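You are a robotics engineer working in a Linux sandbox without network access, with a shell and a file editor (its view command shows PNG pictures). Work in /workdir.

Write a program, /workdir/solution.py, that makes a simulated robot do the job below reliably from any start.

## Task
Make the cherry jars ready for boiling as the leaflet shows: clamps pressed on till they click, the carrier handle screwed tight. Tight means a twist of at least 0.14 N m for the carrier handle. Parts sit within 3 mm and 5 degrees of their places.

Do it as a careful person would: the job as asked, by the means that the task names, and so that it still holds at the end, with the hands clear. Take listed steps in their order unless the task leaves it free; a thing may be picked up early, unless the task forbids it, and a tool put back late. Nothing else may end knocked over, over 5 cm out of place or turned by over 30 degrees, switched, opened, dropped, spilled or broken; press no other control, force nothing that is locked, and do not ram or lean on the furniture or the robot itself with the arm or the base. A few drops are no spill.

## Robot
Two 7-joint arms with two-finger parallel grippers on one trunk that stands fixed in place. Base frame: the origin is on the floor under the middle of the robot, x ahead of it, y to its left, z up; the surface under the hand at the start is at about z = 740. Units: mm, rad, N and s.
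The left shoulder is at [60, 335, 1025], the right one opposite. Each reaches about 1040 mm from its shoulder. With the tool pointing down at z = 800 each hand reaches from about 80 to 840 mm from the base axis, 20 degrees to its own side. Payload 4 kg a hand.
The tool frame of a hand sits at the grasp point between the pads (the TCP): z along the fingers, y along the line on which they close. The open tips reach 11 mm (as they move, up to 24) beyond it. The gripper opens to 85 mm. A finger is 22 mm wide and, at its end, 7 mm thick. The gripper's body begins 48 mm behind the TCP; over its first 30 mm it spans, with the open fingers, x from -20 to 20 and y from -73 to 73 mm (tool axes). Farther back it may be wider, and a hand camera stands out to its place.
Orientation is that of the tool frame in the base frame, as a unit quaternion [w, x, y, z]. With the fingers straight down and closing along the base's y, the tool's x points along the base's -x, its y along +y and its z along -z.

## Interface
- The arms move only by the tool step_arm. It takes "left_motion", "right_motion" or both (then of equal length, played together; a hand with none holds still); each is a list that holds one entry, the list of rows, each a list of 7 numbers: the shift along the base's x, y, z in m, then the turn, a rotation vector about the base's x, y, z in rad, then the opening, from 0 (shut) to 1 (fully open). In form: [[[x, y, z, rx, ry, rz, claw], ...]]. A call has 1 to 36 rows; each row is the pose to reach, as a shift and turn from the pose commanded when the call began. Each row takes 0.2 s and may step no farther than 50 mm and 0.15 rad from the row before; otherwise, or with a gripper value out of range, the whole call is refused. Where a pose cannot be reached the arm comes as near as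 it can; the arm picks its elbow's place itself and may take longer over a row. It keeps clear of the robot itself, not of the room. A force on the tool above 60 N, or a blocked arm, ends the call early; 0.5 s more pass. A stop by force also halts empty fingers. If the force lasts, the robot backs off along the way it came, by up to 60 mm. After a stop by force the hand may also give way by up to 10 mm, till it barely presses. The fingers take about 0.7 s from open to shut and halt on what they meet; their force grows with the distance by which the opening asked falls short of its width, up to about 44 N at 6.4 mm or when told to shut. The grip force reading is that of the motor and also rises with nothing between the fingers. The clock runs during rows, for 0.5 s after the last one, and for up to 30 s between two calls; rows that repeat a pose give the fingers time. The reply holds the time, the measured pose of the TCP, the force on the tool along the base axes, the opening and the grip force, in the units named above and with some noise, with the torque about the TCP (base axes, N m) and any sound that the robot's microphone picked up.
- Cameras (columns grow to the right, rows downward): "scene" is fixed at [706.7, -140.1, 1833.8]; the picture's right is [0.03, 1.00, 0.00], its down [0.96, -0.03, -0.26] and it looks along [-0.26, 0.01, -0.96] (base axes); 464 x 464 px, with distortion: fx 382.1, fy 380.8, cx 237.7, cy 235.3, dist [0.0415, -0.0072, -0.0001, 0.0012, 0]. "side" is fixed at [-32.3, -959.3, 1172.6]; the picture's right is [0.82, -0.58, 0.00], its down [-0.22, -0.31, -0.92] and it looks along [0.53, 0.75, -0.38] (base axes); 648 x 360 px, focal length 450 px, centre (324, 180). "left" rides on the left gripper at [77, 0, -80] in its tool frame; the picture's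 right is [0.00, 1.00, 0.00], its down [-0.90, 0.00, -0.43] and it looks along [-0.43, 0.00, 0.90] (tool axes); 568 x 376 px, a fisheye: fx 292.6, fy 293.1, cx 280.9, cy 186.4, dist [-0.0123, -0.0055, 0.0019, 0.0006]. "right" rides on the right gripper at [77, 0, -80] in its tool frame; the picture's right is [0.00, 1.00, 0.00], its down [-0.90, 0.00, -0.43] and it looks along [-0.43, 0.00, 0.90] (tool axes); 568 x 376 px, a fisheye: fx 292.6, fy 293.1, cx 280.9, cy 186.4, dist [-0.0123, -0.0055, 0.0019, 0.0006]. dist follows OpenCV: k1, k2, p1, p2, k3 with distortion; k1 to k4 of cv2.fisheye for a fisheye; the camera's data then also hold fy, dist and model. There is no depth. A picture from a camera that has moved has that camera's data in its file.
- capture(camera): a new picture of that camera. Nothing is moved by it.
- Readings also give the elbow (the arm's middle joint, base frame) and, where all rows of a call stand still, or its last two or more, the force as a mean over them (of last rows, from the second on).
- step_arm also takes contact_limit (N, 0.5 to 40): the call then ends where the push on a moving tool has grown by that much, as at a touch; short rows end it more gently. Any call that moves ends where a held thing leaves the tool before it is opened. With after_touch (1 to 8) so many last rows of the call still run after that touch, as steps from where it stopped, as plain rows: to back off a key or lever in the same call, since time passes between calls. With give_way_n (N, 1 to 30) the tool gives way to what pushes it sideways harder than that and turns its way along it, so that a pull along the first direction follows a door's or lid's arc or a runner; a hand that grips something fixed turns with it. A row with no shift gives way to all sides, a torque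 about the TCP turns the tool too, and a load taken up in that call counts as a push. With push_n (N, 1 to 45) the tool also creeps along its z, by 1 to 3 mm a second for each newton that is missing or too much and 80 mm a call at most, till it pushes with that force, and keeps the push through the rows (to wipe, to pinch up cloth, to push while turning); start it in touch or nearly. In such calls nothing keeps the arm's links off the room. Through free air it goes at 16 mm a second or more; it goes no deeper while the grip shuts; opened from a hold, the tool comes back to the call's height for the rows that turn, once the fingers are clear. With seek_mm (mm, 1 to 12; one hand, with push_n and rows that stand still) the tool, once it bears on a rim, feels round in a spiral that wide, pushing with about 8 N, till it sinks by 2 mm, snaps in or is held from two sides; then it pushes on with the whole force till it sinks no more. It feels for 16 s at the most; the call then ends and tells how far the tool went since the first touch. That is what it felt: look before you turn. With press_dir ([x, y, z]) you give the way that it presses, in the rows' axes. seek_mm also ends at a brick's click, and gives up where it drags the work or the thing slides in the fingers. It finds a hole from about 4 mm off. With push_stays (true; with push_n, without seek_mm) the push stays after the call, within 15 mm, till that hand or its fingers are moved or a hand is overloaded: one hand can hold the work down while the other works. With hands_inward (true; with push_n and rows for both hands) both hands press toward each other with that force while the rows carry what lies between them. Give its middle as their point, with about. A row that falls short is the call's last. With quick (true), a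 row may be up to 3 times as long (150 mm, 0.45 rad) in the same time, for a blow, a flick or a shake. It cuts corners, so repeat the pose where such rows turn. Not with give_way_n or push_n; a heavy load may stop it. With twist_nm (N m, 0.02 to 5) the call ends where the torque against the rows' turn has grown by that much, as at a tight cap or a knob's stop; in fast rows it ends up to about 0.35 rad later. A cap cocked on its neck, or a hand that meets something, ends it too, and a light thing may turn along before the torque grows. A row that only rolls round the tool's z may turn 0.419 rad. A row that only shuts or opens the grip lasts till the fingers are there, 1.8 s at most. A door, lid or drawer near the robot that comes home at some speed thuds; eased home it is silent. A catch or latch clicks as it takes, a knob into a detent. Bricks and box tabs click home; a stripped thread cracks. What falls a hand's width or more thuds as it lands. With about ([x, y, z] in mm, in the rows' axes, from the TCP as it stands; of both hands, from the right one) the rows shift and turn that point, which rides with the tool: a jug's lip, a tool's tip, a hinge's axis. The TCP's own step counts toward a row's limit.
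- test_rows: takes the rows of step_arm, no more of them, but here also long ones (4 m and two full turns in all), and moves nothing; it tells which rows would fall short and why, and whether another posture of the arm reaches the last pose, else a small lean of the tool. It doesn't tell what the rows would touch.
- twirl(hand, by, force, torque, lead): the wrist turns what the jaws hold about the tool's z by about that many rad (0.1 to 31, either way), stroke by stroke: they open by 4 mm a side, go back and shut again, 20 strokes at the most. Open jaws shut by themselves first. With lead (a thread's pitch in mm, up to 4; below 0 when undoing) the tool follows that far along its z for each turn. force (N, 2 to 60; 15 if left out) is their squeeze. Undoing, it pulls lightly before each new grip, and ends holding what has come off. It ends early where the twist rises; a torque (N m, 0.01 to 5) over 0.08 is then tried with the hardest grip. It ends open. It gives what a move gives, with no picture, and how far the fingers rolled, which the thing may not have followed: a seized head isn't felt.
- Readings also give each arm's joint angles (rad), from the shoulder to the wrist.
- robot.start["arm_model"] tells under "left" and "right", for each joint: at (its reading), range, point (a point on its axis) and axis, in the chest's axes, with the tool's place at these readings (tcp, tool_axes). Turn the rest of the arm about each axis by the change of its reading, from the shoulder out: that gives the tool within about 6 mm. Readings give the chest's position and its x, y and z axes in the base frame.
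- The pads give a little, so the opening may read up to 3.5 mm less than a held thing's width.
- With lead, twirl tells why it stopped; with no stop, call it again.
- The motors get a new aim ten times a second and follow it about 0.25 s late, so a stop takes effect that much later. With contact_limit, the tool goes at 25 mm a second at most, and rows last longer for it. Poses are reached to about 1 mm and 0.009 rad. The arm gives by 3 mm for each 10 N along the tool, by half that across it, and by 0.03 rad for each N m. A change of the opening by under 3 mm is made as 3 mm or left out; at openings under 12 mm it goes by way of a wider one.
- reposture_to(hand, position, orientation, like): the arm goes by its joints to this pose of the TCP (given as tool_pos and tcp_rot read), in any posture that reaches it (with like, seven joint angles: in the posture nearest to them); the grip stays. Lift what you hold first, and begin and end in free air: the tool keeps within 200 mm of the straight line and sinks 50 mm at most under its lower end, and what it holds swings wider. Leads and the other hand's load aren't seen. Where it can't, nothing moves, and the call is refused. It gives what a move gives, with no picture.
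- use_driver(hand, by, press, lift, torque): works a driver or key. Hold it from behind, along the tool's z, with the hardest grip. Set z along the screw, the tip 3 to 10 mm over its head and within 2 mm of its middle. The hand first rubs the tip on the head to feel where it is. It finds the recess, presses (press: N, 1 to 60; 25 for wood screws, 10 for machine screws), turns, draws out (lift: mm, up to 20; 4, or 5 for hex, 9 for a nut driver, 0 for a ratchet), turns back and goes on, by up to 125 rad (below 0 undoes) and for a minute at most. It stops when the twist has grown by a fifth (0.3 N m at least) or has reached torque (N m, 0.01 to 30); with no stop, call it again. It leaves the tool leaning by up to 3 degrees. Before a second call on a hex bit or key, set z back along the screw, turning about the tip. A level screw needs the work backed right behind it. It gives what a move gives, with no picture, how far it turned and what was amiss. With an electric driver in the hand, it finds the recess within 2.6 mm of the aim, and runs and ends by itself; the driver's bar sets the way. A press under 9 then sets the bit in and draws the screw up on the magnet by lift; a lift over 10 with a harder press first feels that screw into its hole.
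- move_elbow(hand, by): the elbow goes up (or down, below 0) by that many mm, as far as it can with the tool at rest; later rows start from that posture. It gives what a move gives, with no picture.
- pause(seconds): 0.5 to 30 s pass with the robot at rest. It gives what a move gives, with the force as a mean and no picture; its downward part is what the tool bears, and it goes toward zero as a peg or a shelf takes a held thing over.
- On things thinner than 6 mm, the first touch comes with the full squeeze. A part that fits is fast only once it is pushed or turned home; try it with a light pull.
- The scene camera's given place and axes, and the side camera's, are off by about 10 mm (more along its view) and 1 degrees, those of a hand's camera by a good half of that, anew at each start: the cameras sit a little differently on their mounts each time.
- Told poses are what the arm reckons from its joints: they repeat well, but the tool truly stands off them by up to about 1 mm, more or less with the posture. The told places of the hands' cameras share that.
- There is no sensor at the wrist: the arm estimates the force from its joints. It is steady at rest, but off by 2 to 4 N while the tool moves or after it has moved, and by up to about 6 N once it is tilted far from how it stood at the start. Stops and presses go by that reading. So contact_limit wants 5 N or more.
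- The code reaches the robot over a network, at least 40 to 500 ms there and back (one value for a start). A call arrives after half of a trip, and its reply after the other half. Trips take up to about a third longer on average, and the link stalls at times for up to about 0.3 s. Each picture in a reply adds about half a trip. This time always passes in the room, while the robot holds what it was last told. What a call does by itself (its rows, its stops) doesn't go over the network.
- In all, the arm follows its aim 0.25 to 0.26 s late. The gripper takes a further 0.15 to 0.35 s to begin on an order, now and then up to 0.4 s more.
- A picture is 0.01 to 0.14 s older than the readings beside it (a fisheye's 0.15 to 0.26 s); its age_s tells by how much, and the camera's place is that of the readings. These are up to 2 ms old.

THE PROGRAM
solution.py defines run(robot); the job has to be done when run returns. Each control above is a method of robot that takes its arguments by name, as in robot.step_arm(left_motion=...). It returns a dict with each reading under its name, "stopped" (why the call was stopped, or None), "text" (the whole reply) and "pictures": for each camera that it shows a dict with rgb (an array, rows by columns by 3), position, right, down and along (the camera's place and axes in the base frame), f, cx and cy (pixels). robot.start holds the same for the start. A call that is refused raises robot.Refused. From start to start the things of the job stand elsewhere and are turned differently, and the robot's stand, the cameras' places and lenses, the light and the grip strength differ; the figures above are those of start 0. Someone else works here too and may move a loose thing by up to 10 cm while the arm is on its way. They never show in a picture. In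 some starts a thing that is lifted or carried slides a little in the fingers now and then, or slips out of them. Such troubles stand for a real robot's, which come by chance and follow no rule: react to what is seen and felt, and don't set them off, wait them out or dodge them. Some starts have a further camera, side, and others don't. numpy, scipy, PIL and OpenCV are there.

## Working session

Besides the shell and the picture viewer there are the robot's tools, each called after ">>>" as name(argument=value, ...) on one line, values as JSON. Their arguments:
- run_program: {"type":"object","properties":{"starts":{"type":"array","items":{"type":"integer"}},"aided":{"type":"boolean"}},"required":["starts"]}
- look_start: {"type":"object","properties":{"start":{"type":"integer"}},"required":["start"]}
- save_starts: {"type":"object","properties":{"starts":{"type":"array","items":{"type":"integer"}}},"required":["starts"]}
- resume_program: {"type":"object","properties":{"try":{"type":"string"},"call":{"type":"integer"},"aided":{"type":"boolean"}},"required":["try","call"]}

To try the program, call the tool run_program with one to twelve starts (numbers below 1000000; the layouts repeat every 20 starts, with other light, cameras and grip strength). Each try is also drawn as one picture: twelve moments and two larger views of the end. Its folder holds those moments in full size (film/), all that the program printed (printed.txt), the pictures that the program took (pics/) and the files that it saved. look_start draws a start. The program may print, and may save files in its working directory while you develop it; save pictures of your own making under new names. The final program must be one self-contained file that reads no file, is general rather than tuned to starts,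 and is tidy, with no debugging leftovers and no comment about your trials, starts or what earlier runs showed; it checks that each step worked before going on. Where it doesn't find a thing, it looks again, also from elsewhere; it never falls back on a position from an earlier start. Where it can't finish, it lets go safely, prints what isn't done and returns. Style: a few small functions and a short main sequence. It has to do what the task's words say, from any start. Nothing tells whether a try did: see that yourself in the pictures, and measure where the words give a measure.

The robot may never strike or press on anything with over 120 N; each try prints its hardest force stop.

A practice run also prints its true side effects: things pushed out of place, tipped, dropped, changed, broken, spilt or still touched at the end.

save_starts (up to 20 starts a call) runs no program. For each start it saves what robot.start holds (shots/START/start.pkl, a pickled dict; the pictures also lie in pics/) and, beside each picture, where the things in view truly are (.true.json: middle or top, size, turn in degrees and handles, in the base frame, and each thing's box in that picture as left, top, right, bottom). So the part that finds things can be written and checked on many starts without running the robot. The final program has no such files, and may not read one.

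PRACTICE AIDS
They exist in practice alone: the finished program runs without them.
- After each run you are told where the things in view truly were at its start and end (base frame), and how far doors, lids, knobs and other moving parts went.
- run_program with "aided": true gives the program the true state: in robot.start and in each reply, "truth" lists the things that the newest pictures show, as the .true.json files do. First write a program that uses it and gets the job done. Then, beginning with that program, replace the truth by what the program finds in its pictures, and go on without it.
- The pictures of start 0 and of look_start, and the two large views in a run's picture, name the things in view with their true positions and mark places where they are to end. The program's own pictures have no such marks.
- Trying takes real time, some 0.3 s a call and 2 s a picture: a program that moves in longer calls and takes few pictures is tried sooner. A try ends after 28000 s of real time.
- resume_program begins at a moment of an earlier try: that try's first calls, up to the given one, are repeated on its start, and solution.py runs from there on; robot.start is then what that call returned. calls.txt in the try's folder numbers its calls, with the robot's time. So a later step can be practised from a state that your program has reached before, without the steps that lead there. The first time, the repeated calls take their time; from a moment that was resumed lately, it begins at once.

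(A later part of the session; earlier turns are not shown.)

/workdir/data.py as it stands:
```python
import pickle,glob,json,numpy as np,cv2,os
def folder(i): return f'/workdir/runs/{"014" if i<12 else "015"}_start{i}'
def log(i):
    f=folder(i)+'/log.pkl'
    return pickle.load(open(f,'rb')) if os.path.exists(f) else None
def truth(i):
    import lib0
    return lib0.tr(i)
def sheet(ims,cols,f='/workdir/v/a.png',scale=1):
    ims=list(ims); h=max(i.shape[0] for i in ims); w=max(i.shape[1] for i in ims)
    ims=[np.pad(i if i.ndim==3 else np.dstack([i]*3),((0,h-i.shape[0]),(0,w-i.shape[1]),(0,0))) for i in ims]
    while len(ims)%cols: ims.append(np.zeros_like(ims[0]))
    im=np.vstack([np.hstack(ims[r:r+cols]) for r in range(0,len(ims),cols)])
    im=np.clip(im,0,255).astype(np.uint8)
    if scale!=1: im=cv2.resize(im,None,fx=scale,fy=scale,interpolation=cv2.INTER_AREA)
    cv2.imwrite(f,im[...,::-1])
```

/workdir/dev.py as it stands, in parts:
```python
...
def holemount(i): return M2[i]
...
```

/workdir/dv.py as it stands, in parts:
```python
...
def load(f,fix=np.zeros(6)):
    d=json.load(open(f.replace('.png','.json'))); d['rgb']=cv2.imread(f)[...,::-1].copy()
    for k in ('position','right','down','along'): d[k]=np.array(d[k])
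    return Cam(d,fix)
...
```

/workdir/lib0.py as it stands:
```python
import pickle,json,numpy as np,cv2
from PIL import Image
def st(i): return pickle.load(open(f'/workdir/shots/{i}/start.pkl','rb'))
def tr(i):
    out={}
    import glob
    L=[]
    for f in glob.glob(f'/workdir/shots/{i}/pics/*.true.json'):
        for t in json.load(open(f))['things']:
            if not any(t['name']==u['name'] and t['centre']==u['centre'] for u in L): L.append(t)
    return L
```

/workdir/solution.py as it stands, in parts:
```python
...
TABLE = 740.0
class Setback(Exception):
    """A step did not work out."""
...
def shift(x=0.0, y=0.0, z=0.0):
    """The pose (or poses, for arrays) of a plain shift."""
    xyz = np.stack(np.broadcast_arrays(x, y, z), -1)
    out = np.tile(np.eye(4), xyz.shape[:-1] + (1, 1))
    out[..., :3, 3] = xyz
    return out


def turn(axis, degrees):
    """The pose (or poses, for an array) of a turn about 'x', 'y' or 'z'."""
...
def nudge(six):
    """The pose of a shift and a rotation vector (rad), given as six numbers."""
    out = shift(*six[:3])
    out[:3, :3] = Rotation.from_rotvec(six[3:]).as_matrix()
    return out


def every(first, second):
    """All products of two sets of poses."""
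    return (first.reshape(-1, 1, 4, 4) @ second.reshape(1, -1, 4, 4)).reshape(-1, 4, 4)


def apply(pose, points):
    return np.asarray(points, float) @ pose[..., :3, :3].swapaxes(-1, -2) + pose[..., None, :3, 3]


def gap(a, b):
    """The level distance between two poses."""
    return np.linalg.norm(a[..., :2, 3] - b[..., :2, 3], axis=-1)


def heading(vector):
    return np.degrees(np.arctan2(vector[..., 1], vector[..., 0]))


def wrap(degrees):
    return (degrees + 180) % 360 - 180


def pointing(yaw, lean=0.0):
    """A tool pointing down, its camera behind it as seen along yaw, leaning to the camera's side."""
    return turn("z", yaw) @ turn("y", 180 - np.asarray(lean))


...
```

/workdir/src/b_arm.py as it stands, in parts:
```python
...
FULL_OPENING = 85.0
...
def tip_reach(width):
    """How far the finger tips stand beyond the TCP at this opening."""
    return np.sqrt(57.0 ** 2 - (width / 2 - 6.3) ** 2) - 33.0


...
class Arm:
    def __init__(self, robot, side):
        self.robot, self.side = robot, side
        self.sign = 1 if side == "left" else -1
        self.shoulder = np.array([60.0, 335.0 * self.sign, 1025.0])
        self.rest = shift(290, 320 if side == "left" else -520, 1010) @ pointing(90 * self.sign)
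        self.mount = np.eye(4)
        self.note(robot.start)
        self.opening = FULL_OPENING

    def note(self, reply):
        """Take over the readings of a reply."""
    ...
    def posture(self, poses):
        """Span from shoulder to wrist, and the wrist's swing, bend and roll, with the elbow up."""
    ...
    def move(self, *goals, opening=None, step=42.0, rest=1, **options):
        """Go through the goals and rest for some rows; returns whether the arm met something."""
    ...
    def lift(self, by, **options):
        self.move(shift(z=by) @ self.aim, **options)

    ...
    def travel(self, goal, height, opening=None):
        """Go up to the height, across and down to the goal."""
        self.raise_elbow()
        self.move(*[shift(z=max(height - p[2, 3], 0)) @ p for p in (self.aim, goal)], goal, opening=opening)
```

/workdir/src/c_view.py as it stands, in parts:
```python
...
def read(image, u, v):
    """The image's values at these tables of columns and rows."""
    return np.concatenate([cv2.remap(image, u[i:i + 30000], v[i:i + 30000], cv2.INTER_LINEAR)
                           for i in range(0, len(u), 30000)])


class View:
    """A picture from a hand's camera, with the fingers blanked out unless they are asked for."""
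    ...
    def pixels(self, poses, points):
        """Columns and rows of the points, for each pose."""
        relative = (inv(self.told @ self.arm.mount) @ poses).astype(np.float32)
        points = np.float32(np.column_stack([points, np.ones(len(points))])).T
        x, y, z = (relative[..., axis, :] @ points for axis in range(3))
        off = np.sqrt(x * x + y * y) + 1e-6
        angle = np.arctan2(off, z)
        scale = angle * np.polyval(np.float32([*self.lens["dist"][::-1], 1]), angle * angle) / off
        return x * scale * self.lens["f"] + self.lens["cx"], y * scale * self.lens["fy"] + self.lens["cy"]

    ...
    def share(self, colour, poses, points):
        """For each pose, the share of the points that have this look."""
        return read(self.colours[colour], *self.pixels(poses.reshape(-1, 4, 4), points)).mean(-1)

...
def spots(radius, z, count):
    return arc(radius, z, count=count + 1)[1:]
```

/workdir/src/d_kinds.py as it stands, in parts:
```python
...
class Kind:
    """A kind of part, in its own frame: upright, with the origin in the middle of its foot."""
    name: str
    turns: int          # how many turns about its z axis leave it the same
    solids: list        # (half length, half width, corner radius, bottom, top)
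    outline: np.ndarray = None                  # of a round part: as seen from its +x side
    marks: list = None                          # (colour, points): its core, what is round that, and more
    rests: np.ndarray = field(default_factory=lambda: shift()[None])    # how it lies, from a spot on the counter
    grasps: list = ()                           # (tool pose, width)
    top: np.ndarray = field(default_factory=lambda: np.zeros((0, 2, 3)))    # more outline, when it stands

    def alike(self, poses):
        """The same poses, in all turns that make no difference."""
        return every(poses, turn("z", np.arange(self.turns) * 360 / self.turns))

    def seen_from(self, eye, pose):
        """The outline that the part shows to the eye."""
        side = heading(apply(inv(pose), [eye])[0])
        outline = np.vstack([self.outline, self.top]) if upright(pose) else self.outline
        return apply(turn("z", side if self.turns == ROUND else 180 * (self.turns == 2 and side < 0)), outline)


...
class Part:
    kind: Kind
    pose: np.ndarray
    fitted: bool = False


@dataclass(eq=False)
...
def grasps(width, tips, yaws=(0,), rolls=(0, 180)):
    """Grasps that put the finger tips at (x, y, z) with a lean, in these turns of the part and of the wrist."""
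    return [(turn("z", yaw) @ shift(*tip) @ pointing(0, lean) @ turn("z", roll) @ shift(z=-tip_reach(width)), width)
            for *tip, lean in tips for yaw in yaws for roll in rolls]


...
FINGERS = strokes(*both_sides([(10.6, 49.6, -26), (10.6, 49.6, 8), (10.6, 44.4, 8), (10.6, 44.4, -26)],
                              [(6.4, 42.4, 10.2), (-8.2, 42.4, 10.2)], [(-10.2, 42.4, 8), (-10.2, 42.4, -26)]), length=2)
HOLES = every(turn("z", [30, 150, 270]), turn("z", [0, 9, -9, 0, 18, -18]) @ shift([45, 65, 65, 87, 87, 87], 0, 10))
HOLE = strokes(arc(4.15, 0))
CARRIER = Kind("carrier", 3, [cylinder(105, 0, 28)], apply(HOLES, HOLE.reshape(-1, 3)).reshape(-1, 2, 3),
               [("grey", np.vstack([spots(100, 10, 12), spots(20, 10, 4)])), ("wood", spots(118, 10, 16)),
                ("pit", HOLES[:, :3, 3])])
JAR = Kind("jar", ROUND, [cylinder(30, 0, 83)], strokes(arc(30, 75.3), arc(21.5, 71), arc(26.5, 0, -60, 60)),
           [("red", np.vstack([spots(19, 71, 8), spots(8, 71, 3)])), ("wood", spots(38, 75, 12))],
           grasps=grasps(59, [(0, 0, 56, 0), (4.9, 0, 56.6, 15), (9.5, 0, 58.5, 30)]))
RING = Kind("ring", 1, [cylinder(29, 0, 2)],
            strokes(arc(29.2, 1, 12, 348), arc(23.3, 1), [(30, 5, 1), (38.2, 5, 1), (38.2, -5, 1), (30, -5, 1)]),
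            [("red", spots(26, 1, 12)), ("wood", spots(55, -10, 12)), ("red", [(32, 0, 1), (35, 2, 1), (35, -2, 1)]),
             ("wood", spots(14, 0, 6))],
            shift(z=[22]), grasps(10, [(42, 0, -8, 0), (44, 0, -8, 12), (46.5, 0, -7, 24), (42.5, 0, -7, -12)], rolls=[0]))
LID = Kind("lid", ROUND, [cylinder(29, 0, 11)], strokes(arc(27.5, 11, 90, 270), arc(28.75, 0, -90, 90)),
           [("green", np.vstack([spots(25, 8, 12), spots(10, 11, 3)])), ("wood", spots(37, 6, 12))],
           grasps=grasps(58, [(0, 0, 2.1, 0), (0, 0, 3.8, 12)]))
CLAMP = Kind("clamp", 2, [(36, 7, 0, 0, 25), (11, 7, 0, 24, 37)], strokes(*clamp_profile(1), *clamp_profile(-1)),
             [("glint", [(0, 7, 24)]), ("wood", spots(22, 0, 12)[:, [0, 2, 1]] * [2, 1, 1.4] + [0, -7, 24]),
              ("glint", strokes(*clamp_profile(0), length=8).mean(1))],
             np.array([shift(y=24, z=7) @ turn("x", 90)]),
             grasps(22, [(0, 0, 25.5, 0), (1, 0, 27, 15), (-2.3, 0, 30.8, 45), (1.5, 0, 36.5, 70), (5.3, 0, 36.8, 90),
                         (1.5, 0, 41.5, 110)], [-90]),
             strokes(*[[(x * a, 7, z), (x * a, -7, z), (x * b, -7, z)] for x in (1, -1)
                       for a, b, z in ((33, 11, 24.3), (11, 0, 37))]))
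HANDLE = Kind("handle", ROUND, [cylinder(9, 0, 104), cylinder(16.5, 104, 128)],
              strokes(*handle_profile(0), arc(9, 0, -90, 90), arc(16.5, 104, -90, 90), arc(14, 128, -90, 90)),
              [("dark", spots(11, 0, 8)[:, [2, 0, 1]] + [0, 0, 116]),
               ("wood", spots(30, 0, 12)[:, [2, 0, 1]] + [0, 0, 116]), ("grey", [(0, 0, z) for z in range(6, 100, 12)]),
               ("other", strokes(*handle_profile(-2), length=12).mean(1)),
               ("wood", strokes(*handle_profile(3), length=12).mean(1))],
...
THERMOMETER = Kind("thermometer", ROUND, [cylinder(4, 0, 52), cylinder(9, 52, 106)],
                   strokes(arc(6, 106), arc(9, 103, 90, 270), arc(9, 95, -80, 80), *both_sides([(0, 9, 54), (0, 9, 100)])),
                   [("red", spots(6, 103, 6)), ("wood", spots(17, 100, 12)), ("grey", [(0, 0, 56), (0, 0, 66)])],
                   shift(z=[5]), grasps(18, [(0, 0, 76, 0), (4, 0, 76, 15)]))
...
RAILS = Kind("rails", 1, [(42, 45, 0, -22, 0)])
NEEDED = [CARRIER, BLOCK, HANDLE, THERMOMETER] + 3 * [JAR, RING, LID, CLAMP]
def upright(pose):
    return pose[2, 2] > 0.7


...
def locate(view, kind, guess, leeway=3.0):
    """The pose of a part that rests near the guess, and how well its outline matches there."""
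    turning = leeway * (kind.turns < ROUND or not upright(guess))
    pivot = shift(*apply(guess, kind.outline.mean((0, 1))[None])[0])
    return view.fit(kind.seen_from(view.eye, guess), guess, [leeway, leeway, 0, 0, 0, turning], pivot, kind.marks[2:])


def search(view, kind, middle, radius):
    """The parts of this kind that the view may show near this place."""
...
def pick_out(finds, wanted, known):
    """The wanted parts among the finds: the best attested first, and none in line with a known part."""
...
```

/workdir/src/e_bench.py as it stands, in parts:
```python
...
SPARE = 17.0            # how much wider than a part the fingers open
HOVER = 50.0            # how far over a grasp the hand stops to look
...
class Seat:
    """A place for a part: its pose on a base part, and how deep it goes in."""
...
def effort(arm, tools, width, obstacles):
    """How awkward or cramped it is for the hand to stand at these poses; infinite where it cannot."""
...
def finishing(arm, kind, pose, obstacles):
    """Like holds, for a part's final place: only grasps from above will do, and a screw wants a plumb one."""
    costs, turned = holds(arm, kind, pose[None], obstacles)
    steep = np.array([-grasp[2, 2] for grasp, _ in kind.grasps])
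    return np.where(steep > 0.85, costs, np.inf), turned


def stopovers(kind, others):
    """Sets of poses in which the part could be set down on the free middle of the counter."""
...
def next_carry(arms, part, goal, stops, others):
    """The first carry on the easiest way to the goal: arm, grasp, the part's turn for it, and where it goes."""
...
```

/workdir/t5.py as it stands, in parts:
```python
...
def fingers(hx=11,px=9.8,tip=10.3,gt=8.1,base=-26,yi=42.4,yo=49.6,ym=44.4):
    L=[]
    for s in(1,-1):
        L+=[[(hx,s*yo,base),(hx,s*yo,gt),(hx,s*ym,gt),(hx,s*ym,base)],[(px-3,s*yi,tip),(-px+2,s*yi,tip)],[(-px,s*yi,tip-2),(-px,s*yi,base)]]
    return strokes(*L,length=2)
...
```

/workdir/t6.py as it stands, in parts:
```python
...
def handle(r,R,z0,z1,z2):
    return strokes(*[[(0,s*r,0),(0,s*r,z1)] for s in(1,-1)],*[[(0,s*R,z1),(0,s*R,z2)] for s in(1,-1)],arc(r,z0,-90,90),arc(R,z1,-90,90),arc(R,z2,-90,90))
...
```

```bash
cd /workdir; python - <<'E'
s=open('src/d_kinds.py').read()
s=s.replace("(1.5, 0, 41.5, 110)], [-90]),","(1.5, 0, 41.5, 110)], [-90])\n             + grasps(14.5, [(5.3, 0, 30, 90)], [-90], (90, 270)) + grasps(14.5, [(1.5, 0, 30, 90)], [-110, -70], (90, 270)),")
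open('src/d_kinds.py','w').write(s)
E
cat > src/f_job.py <<'E'


# ----------------------------------------------------------------- the job

LOOKOUTS = {"left": [(440, 190), (590, 160), (500, -60)],
            "right": [(400, -560), (600, -490), (440, -330), (670, -230), (480, -40)]}
FEELERS = [(0, 0, 0), *spots(1.1, 0, 5), *spots(2.3, 0, 7)]


class Lost(Setback):
    """A part is not where it was."""


class Bench:
    """The two arms and what is known of the parts."""

    def __init__(self, robot):
        self.robot, self.parts = robot, []
        self.right, self.left = self.arms = Arm(robot, "right"), Arm(robot, "left")

    def the(self, kind):
        return next(part for part in self.parts if part.kind is kind)

    def without(self, part):
        return [other for other in self.parts if other is not part]

    def go(self, arm, goal, opening=None, hang=30.0):
        """Park the other arm and travel to the goal, with what hangs below the hand clear of all parts."""
        for other in self.arms:
            if other is not arm and gap(other.pose, other.rest) > 20:
                other.travel(other.rest, other.rest[2, 3])
        way = np.linspace(arm.pose[:3, 3], goal[:3, 3], 20)
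        tops = [apply(part.pose, [(0, 0, 0), (0, 0, part.kind.solids[-1][4])])[:, 2].max() for part in self.parts
                if norm(way[:, :2] - part.pose[:2, 3], axis=1).min() < 180 and part is not arm.load]
        arm.travel(goal, max(tops + [TABLE + 40]) + 25 + hang, opening)

    def survey(self, wanted, known):
        """Look the counter over with both hands until the wanted parts are found."""
        finds = []
        for aside, height in ((0, 1030), (45, 1000), (-45, 1000)):
            for arm in (self.left, self.right):
                for x, y in LOOKOUTS[arm.side]:
                    self.go(arm, shift(x - abs(aside), y + aside, height) @ pointing(90 * arm.sign, -10), FULL_OPENING, 150)
                    if not arm.aligned:
                        self.align_camera(arm)
                    view = View(arm)
                    finds += [find for kind in set(wanted) for find in search(view, kind, view.eye, 330)]
            parts = pick_out(finds, wanted, known)
            if len(parts) == len(wanted):
                return parts
        raise Setback("not all parts can be found")

    def align_camera(self, arm):
        """Find how the camera sits on its mount from where it sees the fingers."""
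        view = View(arm, fingers=True)
        seen, match = view.fit(FINGERS, view.tool, [6, 6, 6, 0, 0, 0], view.tool, doubt=0)
        if match > 0.45:
            arm.mount, arm.aligned = inv(view.told) @ view.tool @ inv(seen) @ view.told, True

    def calibrate(self):
        """Refine the right camera's mount and the carrier's pose from its holes, seen from all round."""
        arm, carrier = self.right, self.the(CARRIER)
        for _ in range(3):
            sights = []
            for yaw, distance in ((-40, 220), (-130, 300), (-220, 220), (-310, 260)):
                yaws, leans = (a.ravel() for a in np.meshgrid(np.arange(0, 360, 10), np.arange(-20, 41, 10)))
                tools = carrier.pose @ inv(turn("z", heading(carrier.pose[:3, 0]))) @ pointing(yaws, leans)
                tools = tools @ shift(0.43 * distance - 77, 0, 70 - 0.9 * distance)
                cost = effort(arm, tools, 70, self.parts) + abs(wrap(yaws - yaw)) / 30
                self.go(arm, tools[cost.argmin()], hang=60)
                view = self.look(arm, carrier, 5)
                fits = [view.fit(HOLE, hole, [1, 1, 0, 0, 0, 0], hole) for hole in carrier.pose @ HOLES]
                clear = [i for i, (_, match) in enumerate(fits) if match > 0.55]
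                sights.append((view, HOLES[clear, :3, 3], np.array(view.pixels(shift(), [fits[i][0][:3, 3] for i in clear]))))
            mount, pose = arm.mount, carrier.pose

            def misses(change):
                arm.mount, carrier.pose = mount @ nudge(change[:6]), pose @ shift(*change[6:8]) @ turn("z", change[8])
                return np.concatenate([(v.pixels(carrier.pose, holes) - seen).ravel() for v, holes, seen in sights] + [change / 3])

            best = least_squares(lambda change: misses(change - 10), np.full(9, 10.0), diff_step=1e-3, loss="soft_l1", f_scale=0.3)
            if np.percentile(abs(misses(best.x - 10)), 85) < 0.6:
                return
            arm.mount, carrier.pose = mount, pose
        raise Setback("the camera could not be calibrated on the carrier")

    def look(self, arm, part, leeway=3.0, view=None):
        """Bring the part's pose up to date from a picture; what is fitted to the carrier goes with it."""
        view, kind = view or View(arm), part.kind
        pose, match = locate(view, kind, part.pose, leeway)
        if match * view.share(kind.marks[0][0], pose, kind.marks[0][1])[0] < kind.least:
            others = [p for p in self.without(part) if not (kind is CARRIER and p.fitted)]
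            found = pick_out(search(view, kind, part.pose[:2, 3], 150), [kind], others)
            if not found:
                raise Lost(f"the {kind.name} is not where it was")
            alike = kind.alike(found[0].pose) if upright(found[0].pose) else found[0].pose[None]
            pose = alike[(alike[:, :3, 0] @ part.pose[:3, 0]).argmax()]
        if kind is CARRIER:
            for fitted in self.parts:
                if fitted.fitted:
                    fitted.pose = pose @ inv(part.pose) @ fitted.pose
        part.pose = pose
        return view

    def draw_out(self, ring, grasp):
        """Hook a ring with shut fingers and slide it along its rails till its tab is past their ends."""
        arm = self.right
        lean = np.degrees(np.arcsin(grasp[0, 2]))
        hook = ring.pose @ shift(z=-4) @ pointing(0, lean / 2) @ shift(z=-tip_reach(0))
        arm.move(shift(z=20) @ hook, opening=0)
        if not arm.move(hook, step=5, contact_limit=6):
            arm.move(ring.pose @ shift(26) @ inv(ring.pose) @ hook, ring.pose @ shift(23) @ inv(ring.pose) @ hook, step=4)
            ring.pose, ring.drawn = ring.pose @ shift(14), True
        arm.lift(30)

    def take(self, arm, part, grasp, width):
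        """Grip the part; False if it turns out to lie elsewhere, which calls for a new plan."""
        planned = part.pose
        self.go(arm, shift(z=HOVER) @ part.pose @ grasp, width + SPARE)
        self.look(arm, part)
        if gap(part.pose, planned) > 10:
            return False
        if part.kind is RING and not part.drawn:
            self.draw_out(part, grasp)
            return False
        tool = part.pose @ grasp
        arm.move(shift(z=28) @ tool)
        if arm.move(tool, step=5, contact_limit=6):
            raise Setback(f"the fingers met something on their way to the {part.kind.name}")
        self.look(arm, part, 1.5)
        if gap(part.pose @ grasp, tool) > 3:
            return False
        arm.move(opening=0)
        if abs(arm.width - width) > 4:
            raise Setback(f"the fingers did not close on the {part.kind.name}")
        arm.load = part
        return True

    def set_down(self, arm, part, grasp, seat):
        """Carry the held part to the seat and lower it in, feeling round if it catches on a rim."""
        hang = max((pose @ grasp)[2, 3] - pose[2, 3] for pose in (part.pose, seat.pose))
        self.go(arm, shift(z=seat.depth + 20) @ seat.pose @ grasp, hang=hang + 10)
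        view = View(arm)
        if seat.base.kind:
            self.look(arm, self.the(CARRIER) if seat.base.fitted else seat.base, 1.5, view)
        guess = view.tool @ inv(grasp)
        held, _ = view.fit(part.kind.seen_from(view.eye, guess), guess, [2, 0.7, 2, 1, 3, 1], view.tool)
        grasp = inv(held) @ view.tool
        for feeler in FEELERS:
            tool = shift(*feeler) @ seat.pose @ grasp
            arm.move(shift(z=seat.depth + 4) @ tool)
            arm.move(shift(z=-1.5) @ tool, step=2.5, contact_limit=5)
            if arm.pose[2, 3] < tool[2, 3] + 3:
                part.pose = seat.pose
                return
            arm.move(shift(z=seat.depth + 4) @ tool)
        raise Setback(f"the {part.kind.name} does not go into its place")

    def release(self, arm, width):
        arm.move(opening=width + SPARE)
        arm.load = None
        arm.lift(HOVER)

    def bring(self, part, seat):
        """Take the part to its seat, setting it down on the way as needed; ends with it still held."""
        for _ in range(9):
            others = self.without(part)
            stops = stopovers(part.kind, others)
            arm, (grasp, width), part.pose, pose = next_carry(self.arms, part, seat.pose, stops, others)
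            if not self.take(arm, part, grasp, width):
                continue
            if gap(pose, seat.pose) < 1:
                self.set_down(arm, part, grasp, Seat(seat.base, inv(seat.base.pose) @ pose, seat.depth))
                return width
            self.set_down(arm, part, grasp, Seat(Part(None, pose), shift(), 5))
            self.release(arm, width)
        raise Setback(f"the {part.kind.name} did not get to its place")

    def press_home(self):
        arm = self.right
        arm.move(rest=12, push_n=35, press_dir=[0, 0, -1])
        arm.aim = arm.pose
        if "heard" not in arm.reply["text"]:
            raise Setback("the clamp did not click")

    def screw_tight(self, handle):
        arm = self.right
        self.release(arm, 33)
        self.look(arm, handle)
        tools = every(HANDLE.alike(handle.pose), HANDLE.grasps[0][0])
        tool = tools[(effort(arm, tools, 33, []) + abs(arm.posture(tools)[3] - 180) / 100).argmin()]
        self.go(arm, shift(z=30) @ tool)
        self.look(arm, handle)
        arm.move(tool, step=5, contact_limit=6)
        for _ in range(5):
            arm.note(self.robot.twirl(hand="right", by=12, force=25, torque=0.2, lead=1.5))
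            if "torque asked" in str(arm.reply["stopped"]):
                handle.pose = shift(z=-5) @ handle.pose
                return
            if arm.reply["stopped"]:
                break
        raise Setback(f"the handle did not come tight: {arm.reply['stopped']}")

    def fit(self, kind, seat):
        """Fit the nearest loose part of this kind to the seat."""
        part = min((p for p in self.parts if p.kind is kind and not p.fitted), key=lambda p: gap(p.pose, seat.pose))
        width = self.bring(part, seat)
        if kind is CLAMP:
            self.press_home()
        if kind is HANDLE:
            self.screw_tight(part)
        self.release(self.right, width)
        part.pose, part.fitted = seat.pose, True
        view = self.look(self.right, self.the(CARRIER), 1.5)
        pose, match = locate(view, kind, part.pose, 1.5)
        if kind is JAR:
            part.pose = pose
        return part


def assembly(carrier, jars):
    """The leaflet's steps, as (kind, seat); jars are the jars in the three cups."""
    for angle in (90, 210, 330):
        yield JAR, Seat(carrier, turn("z", angle) @ shift(64, 0, 10) @ turn("z", -angle), 18)
    for jar, tab in zip(jars, (90, -90, -90)):
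        yield RING, Seat(jar, shift(z=76) @ turn("z", tab), 7)
    for jar in jars:
        yield LID, Seat(jar, shift(z=78), 6)
    for jar in jars:
        yield CLAMP, Seat(jar, shift(z=68), 22)
    yield HANDLE, Seat(carrier, shift(z=19), 7)
    yield THERMOMETER, Seat(carrier, shift(z=90), 52)


def handiest_turn(arm, carrier):
    """Of the carrier's three like turns, the one in which the hand reaches all seats most easily."""
    def cost(pose):
        base, jars, total = Part(CARRIER, pose), [], 0
        for kind, seat in assembly(base, jars):
            total += min(finishing(arm, kind, seat.pose, [])[0].min(), 100)
            if kind is JAR:
                jars.append(Part(JAR, seat.pose))
        return total

    return min(CARRIER.alike(carrier.pose), key=cost)


def run(robot):
    bench, jars = Bench(robot), []
    bench.parts = bench.survey(NEEDED, [])
    bench.parts += [Part(RAILS, part.pose) for part in bench.parts if part.kind is RING]
    carrier = bench.the(CARRIER)
    bench.calibrate()
    carrier.pose = handiest_turn(bench.right, carrier)
    for kind, seat in assembly(carrier, jars):
        part = bench.fit(kind, seat)
        if kind is JAR:
            jars.append(part)
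    bench.right.lift(40)
E
python - <<'E'
s=open('/workdir/src/b_arm.py').read()
s=s.replace("        self.mount = np.eye(4)\n","        self.mount, self.aligned, self.load = np.eye(4), False, None\n")
open('/workdir/src/b_arm.py','w').write(s)
s=open('/workdir/src/d_kinds.py').read()
s=s.replace("    fitted: bool = False\n","    fitted: bool = False\n    drawn: bool = False\n")
s=s.replace("# more outline, when it stands\n","# more outline, when it stands\n    least: float = 0.2  # the least match that counts as seeing it\n")
s=s.replace('''                ("pit", HOLES[:, :3, 3])])''','''                ("pit", HOLES[:, :3, 3])], least=0.05)''')
open('/workdir/src/d_kinds.py','w').write(s)
s=open('/workdir/src/e_bench.py').read()
s=s.replace("steep > 0.85","steep > 0.7")
open('/workdir/src/e_bench.py','w').write(s)
E
cat > debug.py <<'E'


# ---- DEBUG ----
import pickle as _pk, time as _tm, traceback as _tb
cv2.setNumThreads(1)
_D = dict(n=0, t=0, truth=None, log=open('dbg.txt', 'w'))
def _say(*a):
    print('%4.0f' % _D['t'], *a, file=_D['log'], flush=True)
def _f(p): return '(%.1f %.1f %.1f y%.0f t%.0f)' % (*p[:3, 3], heading(p[:3, 0]), np.degrees(np.arccos(min(abs(p[2, 2]), 1))))
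_vi = View.__init__
def _vinit(self, arm, picture=None, fingers=False):
    r = arm.robot.capture(camera=arm.side); _vi(self, arm, r['pictures'][arm.side], fingers)
    _D['n'] += 1; self.n = _D['n']; _D['truth'] = r.get('truth')
    pic = dict(self.lens); pic['rgb'] = cv2.imencode('.png', pic['rgb'])[1]
    _pk.dump(dict(side=arm.side, pic=pic, pose=arm.pose, width=arm.width, mount=arm.mount, truth=r.get('truth'), load=arm.load and arm.load.kind.name), open('v%03d.pkl' % self.n, 'wb'))
View.__init__ = _vinit
_vf = View.fit
def _vfit(self, outline, guess, spread, pivot, *a, **k):
    import sys
    p, m = _vf(self, outline, guess, spread, pivot, *a, **k)
    fr = sys._getframe(1); who = fr.f_code.co_name; L = fr.f_locals
    if who == 'locate': who = fr.f_back.f_code.co_name
    if who not in ('search', '<listcomp>', 'calibrate'):
        kind = L.get('kind') or getattr(L.get('part'), 'kind', None); name = kind.name if kind else '-'
        d = inv(pivot) @ p @ inv(guess) @ pivot
        _say('  v%d' % self.n, who, name, _f(p), 'm%.2f' % m, 'd', d[:3, 3].round(1), Rotation.from_matrix(d[:3, :3]).as_rotvec(degrees=True).round(1))
        _pk.dump(dict(n=self.n, who=who, kind=name, guess=guess, pose=p, match=m, outline=outline), open('fits.pkl', 'ab'))
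    return p, m
View.fit = _vfit
_an = Arm.note
def _note(self, reply):
    _an(self, reply); _D['t'] = reply['time']
    heard = [l for l in reply['text'].split('\n') if 'heard' in l]
    if reply.get('stopped') or heard: _say('   !', self.side, _f(self.pose), 'w%.1f' % self.width, np.round(reply[self.side + '_force']), str(reply['stopped'])[:70], *heard)
Arm.note = _note
def _wrap(name):
    fn = getattr(Bench, name)
    def w(self, *a, **k):
        _say(name, *[x.side if isinstance(x, Arm) else x.kind.name + _f(x.pose) if isinstance(x, Part) else x.name if isinstance(x, Kind) else 'seat' + _f(x.pose) if isinstance(x, Seat) else '' for x in a])
        r = fn(self, *a, **k)
        if name in ('take', 'set_down'): _say('  ->', r, _f(a[0].pose), 'w%.1f' % a[0].width)
        if name == 'survey':
            for p in r: _say('  ', p.kind.name, _f(p.pose), '%.2f' % p.sc)
        return r
    setattr(Bench, name, w)
for _n in ('survey', 'calibrate', 'take', 'set_down', 'fit', 'press_home', 'screw_tight', 'draw_out', 'recover'):
    if hasattr(Bench, _n): _wrap(_n)
_run = run
def run(robot):
    try: _run(robot)
    except Exception as e:
        _say(_tb.format_exc()); print('FAILED', repr(e)[:150])
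    _say('cpu', _tm.process_time())
E
cat > build.sh <<'E'
#!/bin/bash
cd /workdir; cat src/[a-f]_*.py > solution.py; [ "$1" = final ] || cat debug.py >> solution.py; python -m py_compile solution.py && wc -l solution.py
E
chmod +x build.sh; ./build.sh
export OMP_NUM_THREADS=1; python t10.py '7,8,14'; sed -n '/    def move/,/def raise_elbow/p' src/b_arm.py
```

```text
916 solution.py
7 [inf 0.3 0.1]  Jr Jr Jr30 Rr Rr Rr Lr Lr Lr12 Cl20r45 Clr45 Clr45 Hr22r41 Tr 8.0s
8 [inf 6.9 5.9]  Jr15 Jr15 Jr Rr24 Rr Rr Lr12 Lr Llr Cr45 Crr45 Clr45 Hr41 Tr15 6.5s
14 [2.6 0.  1.3]  Jr Jr Jr Rr12 Rr Rr Ll12r Llr Llr Crr45 Clr45 Crr45 Hrr41 Tr 7.0s
    def move(self, *goals, opening=None, step=42.0, rest=1, **options):
        """Go through the goals and rest for some rows; returns whether the arm met something."""
        if opening is not None:
            self.opening = opening
        poses = self.path(goals or [self.aim], step)
        poses += rest * poses[-1:]
        for first in range(0, len(poses) - 1, 35):
            part = poses[first:first + 36]
            rows = [[*(p[:3, 3] - self.aim[:3, 3]) / 1000,
                     *Rotation.from_matrix(p[:3, :3] @ self.aim[:3, :3].T).as_rotvec(),
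                     self.opening / FULL_OPENING] for p in part]
            self.note(self.robot.step_arm(**{self.side + "_motion": [np.array(rows).tolist()]}, **options))
            stopped, miss = self.reply["stopped"], self.pose[:3, 3] - part[-1][:3, 3]
            if not stopped and norm(miss) < 2.5:
                self.aim = shift(*(0.3 * miss)) @ part[-1]
            elif "left the tool" in str(stopped) or not options and (stopped or norm(miss) > 20):
                raise Setback(f"the {self.side} hand did not get there: {stopped or 'out of reach'}")
            elif stopped:
                return True
        return False

    def lift(self, by, **options):
        self.move(shift(z=by) @ self.aim, **options)

    def raise_elbow(self):
```

```bash
cd /workdir; python - <<'E'
s=open('src/c_view.py').read()
s=s.replace('''        relative = (inv(self.told @ self.arm.mount) @ poses).astype(np.float32)
        points = np.float32(np.column_stack([points, np.ones(len(points))])).T
''','''        precision = np.float32 if poses.ndim > 2 else float
        relative = (inv(self.told @ self.arm.mount) @ poses).astype(precision)
        points = np.column_stack([points, np.ones(len(points))]).astype(precision).T
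''')
open('src/c_view.py','w').write(s)
s=open('src/f_job.py').read()
s=s.replace('''                tools = carrier.pose @ inv(turn("z", heading(carrier.pose[:3, 0]))) @ pointing(yaws, leans)
                tools = tools @ shift(0.43 * distance - 77, 0, 70 - 0.9 * distance)
''','''                tools = shift(*carrier.pose[:3, 3]) @ pointing(yaws, leans) @ shift(0.43 * distance - 77, 0, 70 - 0.9 * distance)
''')
s=s.replace('''                fits = [view.fit(HOLE, hole, [1, 1, 0, 0, 0, 0], hole) for hole in carrier.pose @ HOLES]
                clear = [i for i, (_, match) in enumerate(fits) if match > 0.55]
                sights.append((view, HOLES[clear, :3, 3], np.array(view.pixels(shift(), [fits[i][0][:3, 3] for i in clear]))))
''','''                fits = [view.fit(HOLE, hole, [1, 1, 0, 0, 0, 0], hole) for hole in carrier.pose @ HOLES]
                holes, matches = map(np.array, zip(*fits))
                clear = matches > 0.55
                sights.append((view, HOLES[clear, :3, 3], np.array(view.pixels(shift(), holes[clear, :3, 3]))))
''')
s=s.replace('''            best = least_squares(lambda change: misses(change - 10), np.full(9, 10.0), diff_step=1e-3, loss="soft_l1", f_scale=0.3)
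            if np.percentile(abs(misses(best.x - 10)), 85) < 0.6:''','''            best = least_squares(misses, np.zeros(9), loss="soft_l1", f_scale=0.3).x
            if np.percentile(abs(misses(best)), 85) < 0.6:''')
open('src/f_job.py','w').write(s)
E
cat > t12.py <<'E'
from dev import *
exec(open('src/e_bench.py').read()+open('src/f_job.py').read())
import lib0
V0=View
for i in (0,1,2,3,5,6,7,9):
    L=log(i); rb=types.SimpleNamespace(start=lib0.st(i)); b=Bench(rb); arm=b.right
    it=iter([l for l in L if l['side']=='right' and l['tag']=='cal']*3); cur=[L[0]]
    def go(a,g,opening=None,hang=0): cur[0]=next(it); a.pose=cur[0]['pose']
    b.go=go; View=lambda a,fingers=False: V0(a,cur[0]['pic'],fingers)
    arm.pose=L[0]['pose']; b.align_camera(arm)
    f=search(View(arm),CARRIER,arm.pose[:2,3],330); b.parts=[Part(CARRIER,max(f,key=lambda f:f.score).pose)]
    m0=arm.mount; b.calibrate()
    six=lambda d:np.r_[d[:3,3],Rotation.from_matrix(d[:3,:3]).as_rotvec(degrees=True)].round(2)
    print(i,arm.aligned,six(inv(holemount(i))@m0),six(inv(holemount(i))@arm.mount),b.parts[0].pose[:2,3].round(1))
E
export OMP_NUM_THREADS=1; python t12.py
```

```text
0 True [ 0.44  0.27 -0.13  0.47  0.06  0.83] [-0.04  0.19  0.    0.05  0.01  0.1 ] [ 453.4 -204.5]
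1 True [-0.74  0.07 -0.24 -0.12  0.67  0.24] [ 0.12 -0.29  0.07 -0.07 -0.03 -0.15] [ 468.4 -175.8]
2 True [ 0.67 -0.39  0.02 -0.14 -0.35 -0.3 ] [-0.71 -0.25  0.25 -0.04  0.18 -0.64] [ 468.3 -147.1]
3 True [-0.64  0.31 -0.09  0.05  0.42  0.32] [ 0.   -0.5   0.3  -0.12  0.   -0.02] [ 499.6 -285.3]
5 True [ 0.43  1.37 -0.42  0.61 -0.36 -0.05] [ 0.81  0.07  0.13  0.02 -0.19  0.22] [ 490.1 -220.4]
6 True [ 0.45 -0.31  0.2  -0.29  0.05  0.36] [ 0.01 -0.19  0.03 -0.05 -0.    0.12] [ 540.2 -219.8]
7 True [ 1.35 -0.68  0.06 -0.17 -0.49  0.26] [ 0.53  0.34 -0.01  0.08 -0.12  0.16] [ 488.3 -299.7]
9 True [ 0.14  1.03 -0.11  0.62 -0.26 -0.74] [ 0.43  0.22  0.11  0.06 -0.11 -0.36] [ 563.7 -188.5]
```

```bash
cd /workdir; python - <<'E'
s=open('src/f_job.py').read()
s=s.replace('''                arm.mount, carrier.pose = mount @ nudge(change[:6]), pose @ shift(*change[6:8]) @ turn("z", change[8])
                return np.concatenate([(v.pixels(carrier.pose, holes) - seen).ravel() for v, holes, seen in sights] + [change / 3])
''','''                arm.mount = inv(view.told) @ view.tool @ nudge(change[:6]) @ inv(view.tool) @ view.told @ mount
                carrier.pose = pose @ shift(*change[6:8]) @ turn("z", change[8])
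                return np.concatenate([(v.pixels(carrier.pose, holes) - seen).ravel() for v, holes, seen in sights] + [5 * change[:3]])
''').replace('loss="soft_l1", f_scale=0.3','loss="soft_l1", f_scale=0.5')
open('src/f_job.py','w').write(s)
E
export OMP_NUM_THREADS=1; python t12.py; ./build.sh
```

```text
0 True [ 0.44  0.27 -0.13  0.47  0.06  0.83] [-0.02 -0.55  0.22 -0.12  0.01 -0.02] [ 453.4 -204.6]
1 True [-0.74  0.07 -0.24 -0.12  0.67  0.24] [ 0.24  0.31 -0.25  0.05 -0.06 -0.29] [ 468.4 -175.8]
2 True [ 0.67 -0.39  0.02 -0.14 -0.35 -0.3 ] [-0.63 -0.26  0.01 -0.04  0.16 -0.93] [ 468.2 -147.1]
3 True [-0.64  0.31 -0.09  0.05  0.42  0.32] [-0.04  0.11  0.04  0.01  0.01  0.06] [ 499.6 -285.3]
5 True [ 0.43  1.37 -0.42  0.61 -0.36 -0.05] [ 0.63  0.41 -0.01  0.09 -0.15  0.63] [ 490.1 -220.4]
6 True [ 0.45 -0.31  0.2  -0.29  0.05  0.36] [ 0.22  0.11  0.02  0.02 -0.04 -0.25] [ 540.2 -219.7]
7 True [ 1.35 -0.68  0.06 -0.17 -0.49  0.26] [ 0.5  -0.3   0.04 -0.05 -0.11  0.11] [ 488.3 -299.7]
9 True [ 0.14  1.03 -0.11  0.62 -0.26 -0.74] [ 0.34 -0.18  0.33 -0.03 -0.09 -0.06] [ 563.7 -188.5]
918 solution.py
```

```bash
cd /workdir; python - <<'E'
s=open('src/f_job.py').read()
s=s.replace("for yaw, distance in ((-40, 220), (-130, 300), (-220, 220), (-310, 260)):","for yaw, offset in ((-40, (-10, 100, -150)), (-130, (60, 0, -210)), (-220, (-10, -100, -150)), (-310, (0, 0, -130))):")
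s=s.replace("shift(0.43 * distance - 77, 0, 70 - 0.9 * distance)","shift(*offset)")
open('src/f_job.py','w').write(s)
E
./build.sh
```

```text
918 solution.py
```

>>> run_program(starts=[20,22,33,28], aided=true)

```text
start 20: the program ran to its end; ended at 333 s after 202 calls; force stops 0; side effects: none; picture: runs/016_start20/film.png
truly, at the start (base frame, mm): jar carrier middle [454.0, -205.0, 754.0], turned 21.0 degrees; cherry jar middle [532.0, 22.0, 781.0], turned 64.0 degrees; rubber ring middle [310.0, -451.0, 763.0], turned -75.0 degrees; glass lid middle [590.0, 245.0, 745.0], turned -19.0 degrees; cherry jar middle [654.0, -105.0, 781.0], turned 173.0 degrees; rubber ring middle [333.0, -538.0, 763.0], turned -75.0 degrees; glass lid middle [631.0, 8.0, 745.0], turned -151.0 degrees; cherry jar middle [664.0, 116.0, 781.0], turned -96.0 degrees; rubber ring middle [356.0, -625.0, 763.0], turned -75.0 degrees; glass lid middle [395.0, 57.0, 745.0], turned -76.0 degrees; thermometer middle [569.0, -533.0, 798.0], turned -116.0 degrees; spring clamp middle [252.0, -136.0, 747.0], turned -115.0 degrees; spring clamp middle [319.0, 108.0, 747.0], turned -79.0 degrees; spring clamp middle [430.0, 187.0, 747.0], turned -78.0 degrees; carrier handle middle [706.0, -334.0, 754.0], turned 28.0 degrees; leaflet middle [840.0, -9.0, 873.0], turned -99.0 degrees
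truly, at the end (base frame, mm): jar carrier middle [454.0, -205.0, 754.0], turned 21.0 degrees; cherry jar middle [431.0, -145.0, 791.0], turned 73.0 degrees; rubber ring middle [429.0, -140.0, 827.0], turned -159.0 degrees; glass lid middle [517.0, -214.0, 834.0], turned -56.0 degrees; cherry jar middle [415.0, -254.0, 791.0], turned 163.0 degrees; rubber ring middle [417.0, -260.0, 827.0], turned 22.0 degrees; glass lid middle [414.0, -254.0, 834.0], turned -84.0 degrees; cherry jar middle [518.0, -214.0, 791.0], turned -59.0 degrees; rubber ring middle [520.0, -219.0, 827.0], turned 22.0 degrees; glass lid middle [431.0, -144.0, 834.0], turned -53.0 degrees; thermometer middle [569.0, -533.0, 798.0], turned -116.0 degrees; spring clamp middle [355.0, -70.0, 747.0], turned 149.0 degrees; spring clamp middle [319.0, 108.0, 747.0], turned -79.0 degrees; spring clamp middle [430.0, 187.0, 747.0], turned -78.0 degrees; carrier handle middle [706.0, -334.0, 754.0], turned 28.0 degrees
FAILED Setback('the right hand did not get there: out of reach')

start 22: the program ran to its end; ended at 105 s after 50 calls; force stops 0; side effects: none; picture: runs/016_start22/film.png
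truly, at the start (base frame, mm): jar carrier middle [468.0, -148.0, 754.0], turned -91.0 degrees; cherry jar middle [636.0, -187.0, 781.0], turned -111.0 degrees; rubber ring middle [366.0, -351.0, 763.0], turned -97.0 degrees; glass lid middle [305.0, -125.0, 745.0], turned -54.0 degrees; cherry jar middle [413.0, 25.0, 781.0], turned 104.0 degrees; rubber ring middle [354.0, -441.0, 763.0], turned -97.0 degrees; glass lid middle [568.0, 176.0, 745.0], turned 5.0 degrees; cherry jar middle [521.0, 60.0, 781.0], turned 84.0 degrees; rubber ring middle [343.0, -530.0, 763.0], turned -97.0 degrees; glass lid middle [305.0, 166.0, 745.0], turned 166.0 degrees; thermometer middle [578.0, -531.0, 798.0], turned -98.0 degrees; spring clamp middle [654.0, -31.0, 747.0], turned 169.0 degrees; spring clamp middle [407.0, 171.0, 747.0], turned 18.0 degrees; spring clamp middle [406.0, 348.0, 747.0], turned -52.0 degrees; carrier handle middle [534.0, -537.0, 754.0], turned -86.0 degrees; ring board middle [360.0, -441.0, 751.0], turned -97.0 degrees
truly, at the end (base frame, mm): jar carrier middle [468.0, -148.0, 754.0], turned -91.0 degrees; cherry jar middle [636.0, -187.0, 781.0], turned -111.0 degrees; rubber ring middle [366.0, -351.0, 763.0], turned -97.0 degrees; glass lid middle [305.0, -125.0, 745.0], turned -54.0 degrees; cherry jar middle [437.0, -93.0, 791.0], turned 90.0 degrees; rubber ring middle [354.0, -441.0, 763.0], turned -97.0 degrees; glass lid middle [568.0, 176.0, 745.0], turned 5.0 degrees; cherry jar middle [521.0, 60.0, 781.0], turned 84.0 degrees; rubber ring middle [343.0, -530.0, 763.0], turned -97.0 degrees; glass lid middle [305.0, 166.0, 745.0], turned 166.0 degrees; thermometer middle [578.0, -531.0, 798.0], turned -98.0 degrees; spring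 clamp middle [654.0, -31.0, 747.0], turned 169.0 degrees; spring clamp middle [407.0, 171.0, 747.0], turned 18.0 degrees; spring clamp middle [406.0, 348.0, 747.0], turned -52.0 degrees; carrier handle middle [534.0, -537.0, 754.0], turned -86.0 degrees; preserving jar middle [910.0, -290.0, 796.0], turned -83.0 degrees
FAILED Lost('the jar is not where it was')

start 33: the program ran to its end; ended at 68 s after 36 calls; force stops 0; side effects: none; picture: runs/016_start33/film.png
truly, at the start (base frame, mm): jar carrier middle [482.0, -248.0, 754.0], turned 92.0 degrees; cherry jar middle [460.0, 238.0, 781.0], turned -121.0 degrees; rubber ring middle [302.0, -331.0, 763.0], turned -97.0 degrees; glass lid middle [353.0, -39.0, 745.0], turned 146.0 degrees; cherry jar middle [582.0, 92.0, 781.0], turned -45.0 degrees; rubber ring middle [290.0, -420.0, 763.0], turned -97.0 degrees; glass lid middle [296.0, 134.0, 745.0], turned -123.0 degrees; cherry jar middle [580.0, -25.0, 781.0], turned 101.0 degrees; rubber ring middle [278.0, -509.0, 763.0], turned -97.0 degrees; glass lid middle [477.0, 32.0, 745.0], turned 31.0 degrees; thermometer middle [490.0, -534.0, 798.0], turned -91.0 degrees; spring clamp middle [225.0, -74.0, 747.0], turned -126.0 degrees; spring clamp middle [369.0, 281.0, 747.0], turned 98.0 degrees; spring clamp middle [386.0, 113.0, 747.0], turned -114.0 degrees; carrier handle middle [683.0, -360.0, 754.0], turned 178.0 degrees; holder block middle [491.0, -494.0, 757.0], turned -91.0 degrees
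truly, at the end (base frame, mm): jar carrier middle [482.0, -248.0, 754.0], turned 92.0 degrees; cherry jar middle [460.0, 238.0, 781.0], turned -121.0 degrees; rubber ring middle [302.0, -331.0, 763.0], turned -97.0 degrees; glass lid middle [353.0, -39.0, 745.0], turned 146.0 degrees; cherry jar middle [582.0, 92.0, 781.0], turned -45.0 degrees; rubber ring middle [290.0, -420.0, 763.0], turned -97.0 degrees; glass lid middle [296.0, 134.0, 745.0], turned -123.0 degrees; cherry jar middle [580.0, -25.0, 781.0], turned 101.0 degrees; rubber ring middle [278.0, -509.0, 763.0], turned -97.0 degrees; glass lid middle [477.0, 32.0, 745.0], turned 31.0 degrees; thermometer middle [490.0, -534.0, 798.0], turned -91.0 degrees; spring clamp middle [225.0, -74.0, 747.0], turned -126.0 degrees; spring clamp middle [369.0, 281.0, 747.0], turned 98.0 degrees; spring clamp middle [386.0, 113.0, 747.0], turned -114.0 degrees; carrier handle middle [683.0, -360.0, 754.0], turned 178.0 degrees; leaflet middle [782.0, -6.0, 873.0], turned -91.0 degrees
FAILED Lost('the jar is not where it was')

start 28: the program ran to its end; ended at 137 s after 69 calls; force stops 0; side effects: none; picture: runs/016_start28/film.png
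truly, at the start (base frame, mm): jar carrier middle [727.0, -284.0, 754.0], turned 8.0 degrees; cherry jar middle [523.0, -4.0, 781.0], turned 144.0 degrees; rubber ring middle [610.0, -491.0, 763.0], turned -96.0 degrees; glass lid middle [448.0, -299.0, 745.0], turned 106.0 degrees; cherry jar middle [653.0, 43.0, 781.0], turned -143.0 degrees; rubber ring middle [600.0, -580.0, 763.0], turned -96.0 degrees; glass lid middle [465.0, -137.0, 745.0], turned 139.0 degrees; cherry jar middle [556.0, -194.0, 781.0], turned -173.0 degrees; rubber ring middle [590.0, -670.0, 763.0], turned -96.0 degrees; glass lid middle [470.0, 268.0, 745.0], turned -74.0 degrees; thermometer middle [770.0, -614.0, 798.0], turned -77.0 degrees; spring clamp middle [456.0, -411.0, 747.0], turned -72.0 degrees; spring clamp middle [569.0, -114.0, 747.0], turned -2.0 degrees; spring clamp middle [731.0, 164.0, 747.0], turned 129.0 degrees; carrier handle middle [489.0, -559.0, 753.0], turned -178.0 degrees; ring board middle [605.0, -581.0, 751.0], turned -96.0 degrees
truly, at the end (base frame, mm): jar carrier middle [727.0, -284.0, 754.0], turned 8.0 degrees; cherry jar middle [523.0, -4.0, 781.0], turned 144.0 degrees; rubber ring middle [610.0, -491.0, 763.0], turned -96.0 degrees; glass lid middle [448.0, -299.0, 745.0], turned 106.0 degrees; cherry jar middle [653.0, 43.0, 781.0], turned -143.0 degrees; rubber ring middle [600.0, -580.0, 763.0], turned -96.0 degrees; glass lid middle [465.0, -137.0, 745.0], turned 139.0 degrees; cherry jar middle [556.0, -194.0, 781.0], turned -173.0 degrees; rubber ring middle [590.0, -670.0, 763.0], turned -96.0 degrees; glass lid middle [470.0, 268.0, 745.0], turned -74.0 degrees; thermometer middle [770.0, -614.0, 798.0], turned -77.0 degrees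; spring clamp middle [456.0, -411.0, 747.0], turned -72.0 degrees; spring clamp middle [569.0, -114.0, 747.0], turned -2.0 degrees; spring clamp middle [731.0, 164.0, 747.0], turned 129.0 degrees; carrier handle middle [489.0, -559.0, 753.0], turned -178.0 degrees; leaflet middle [970.0, -23.0, 873.0], turned -91.0 degrees
FAILED Setback('the right hand did not get there: out of reach')
```

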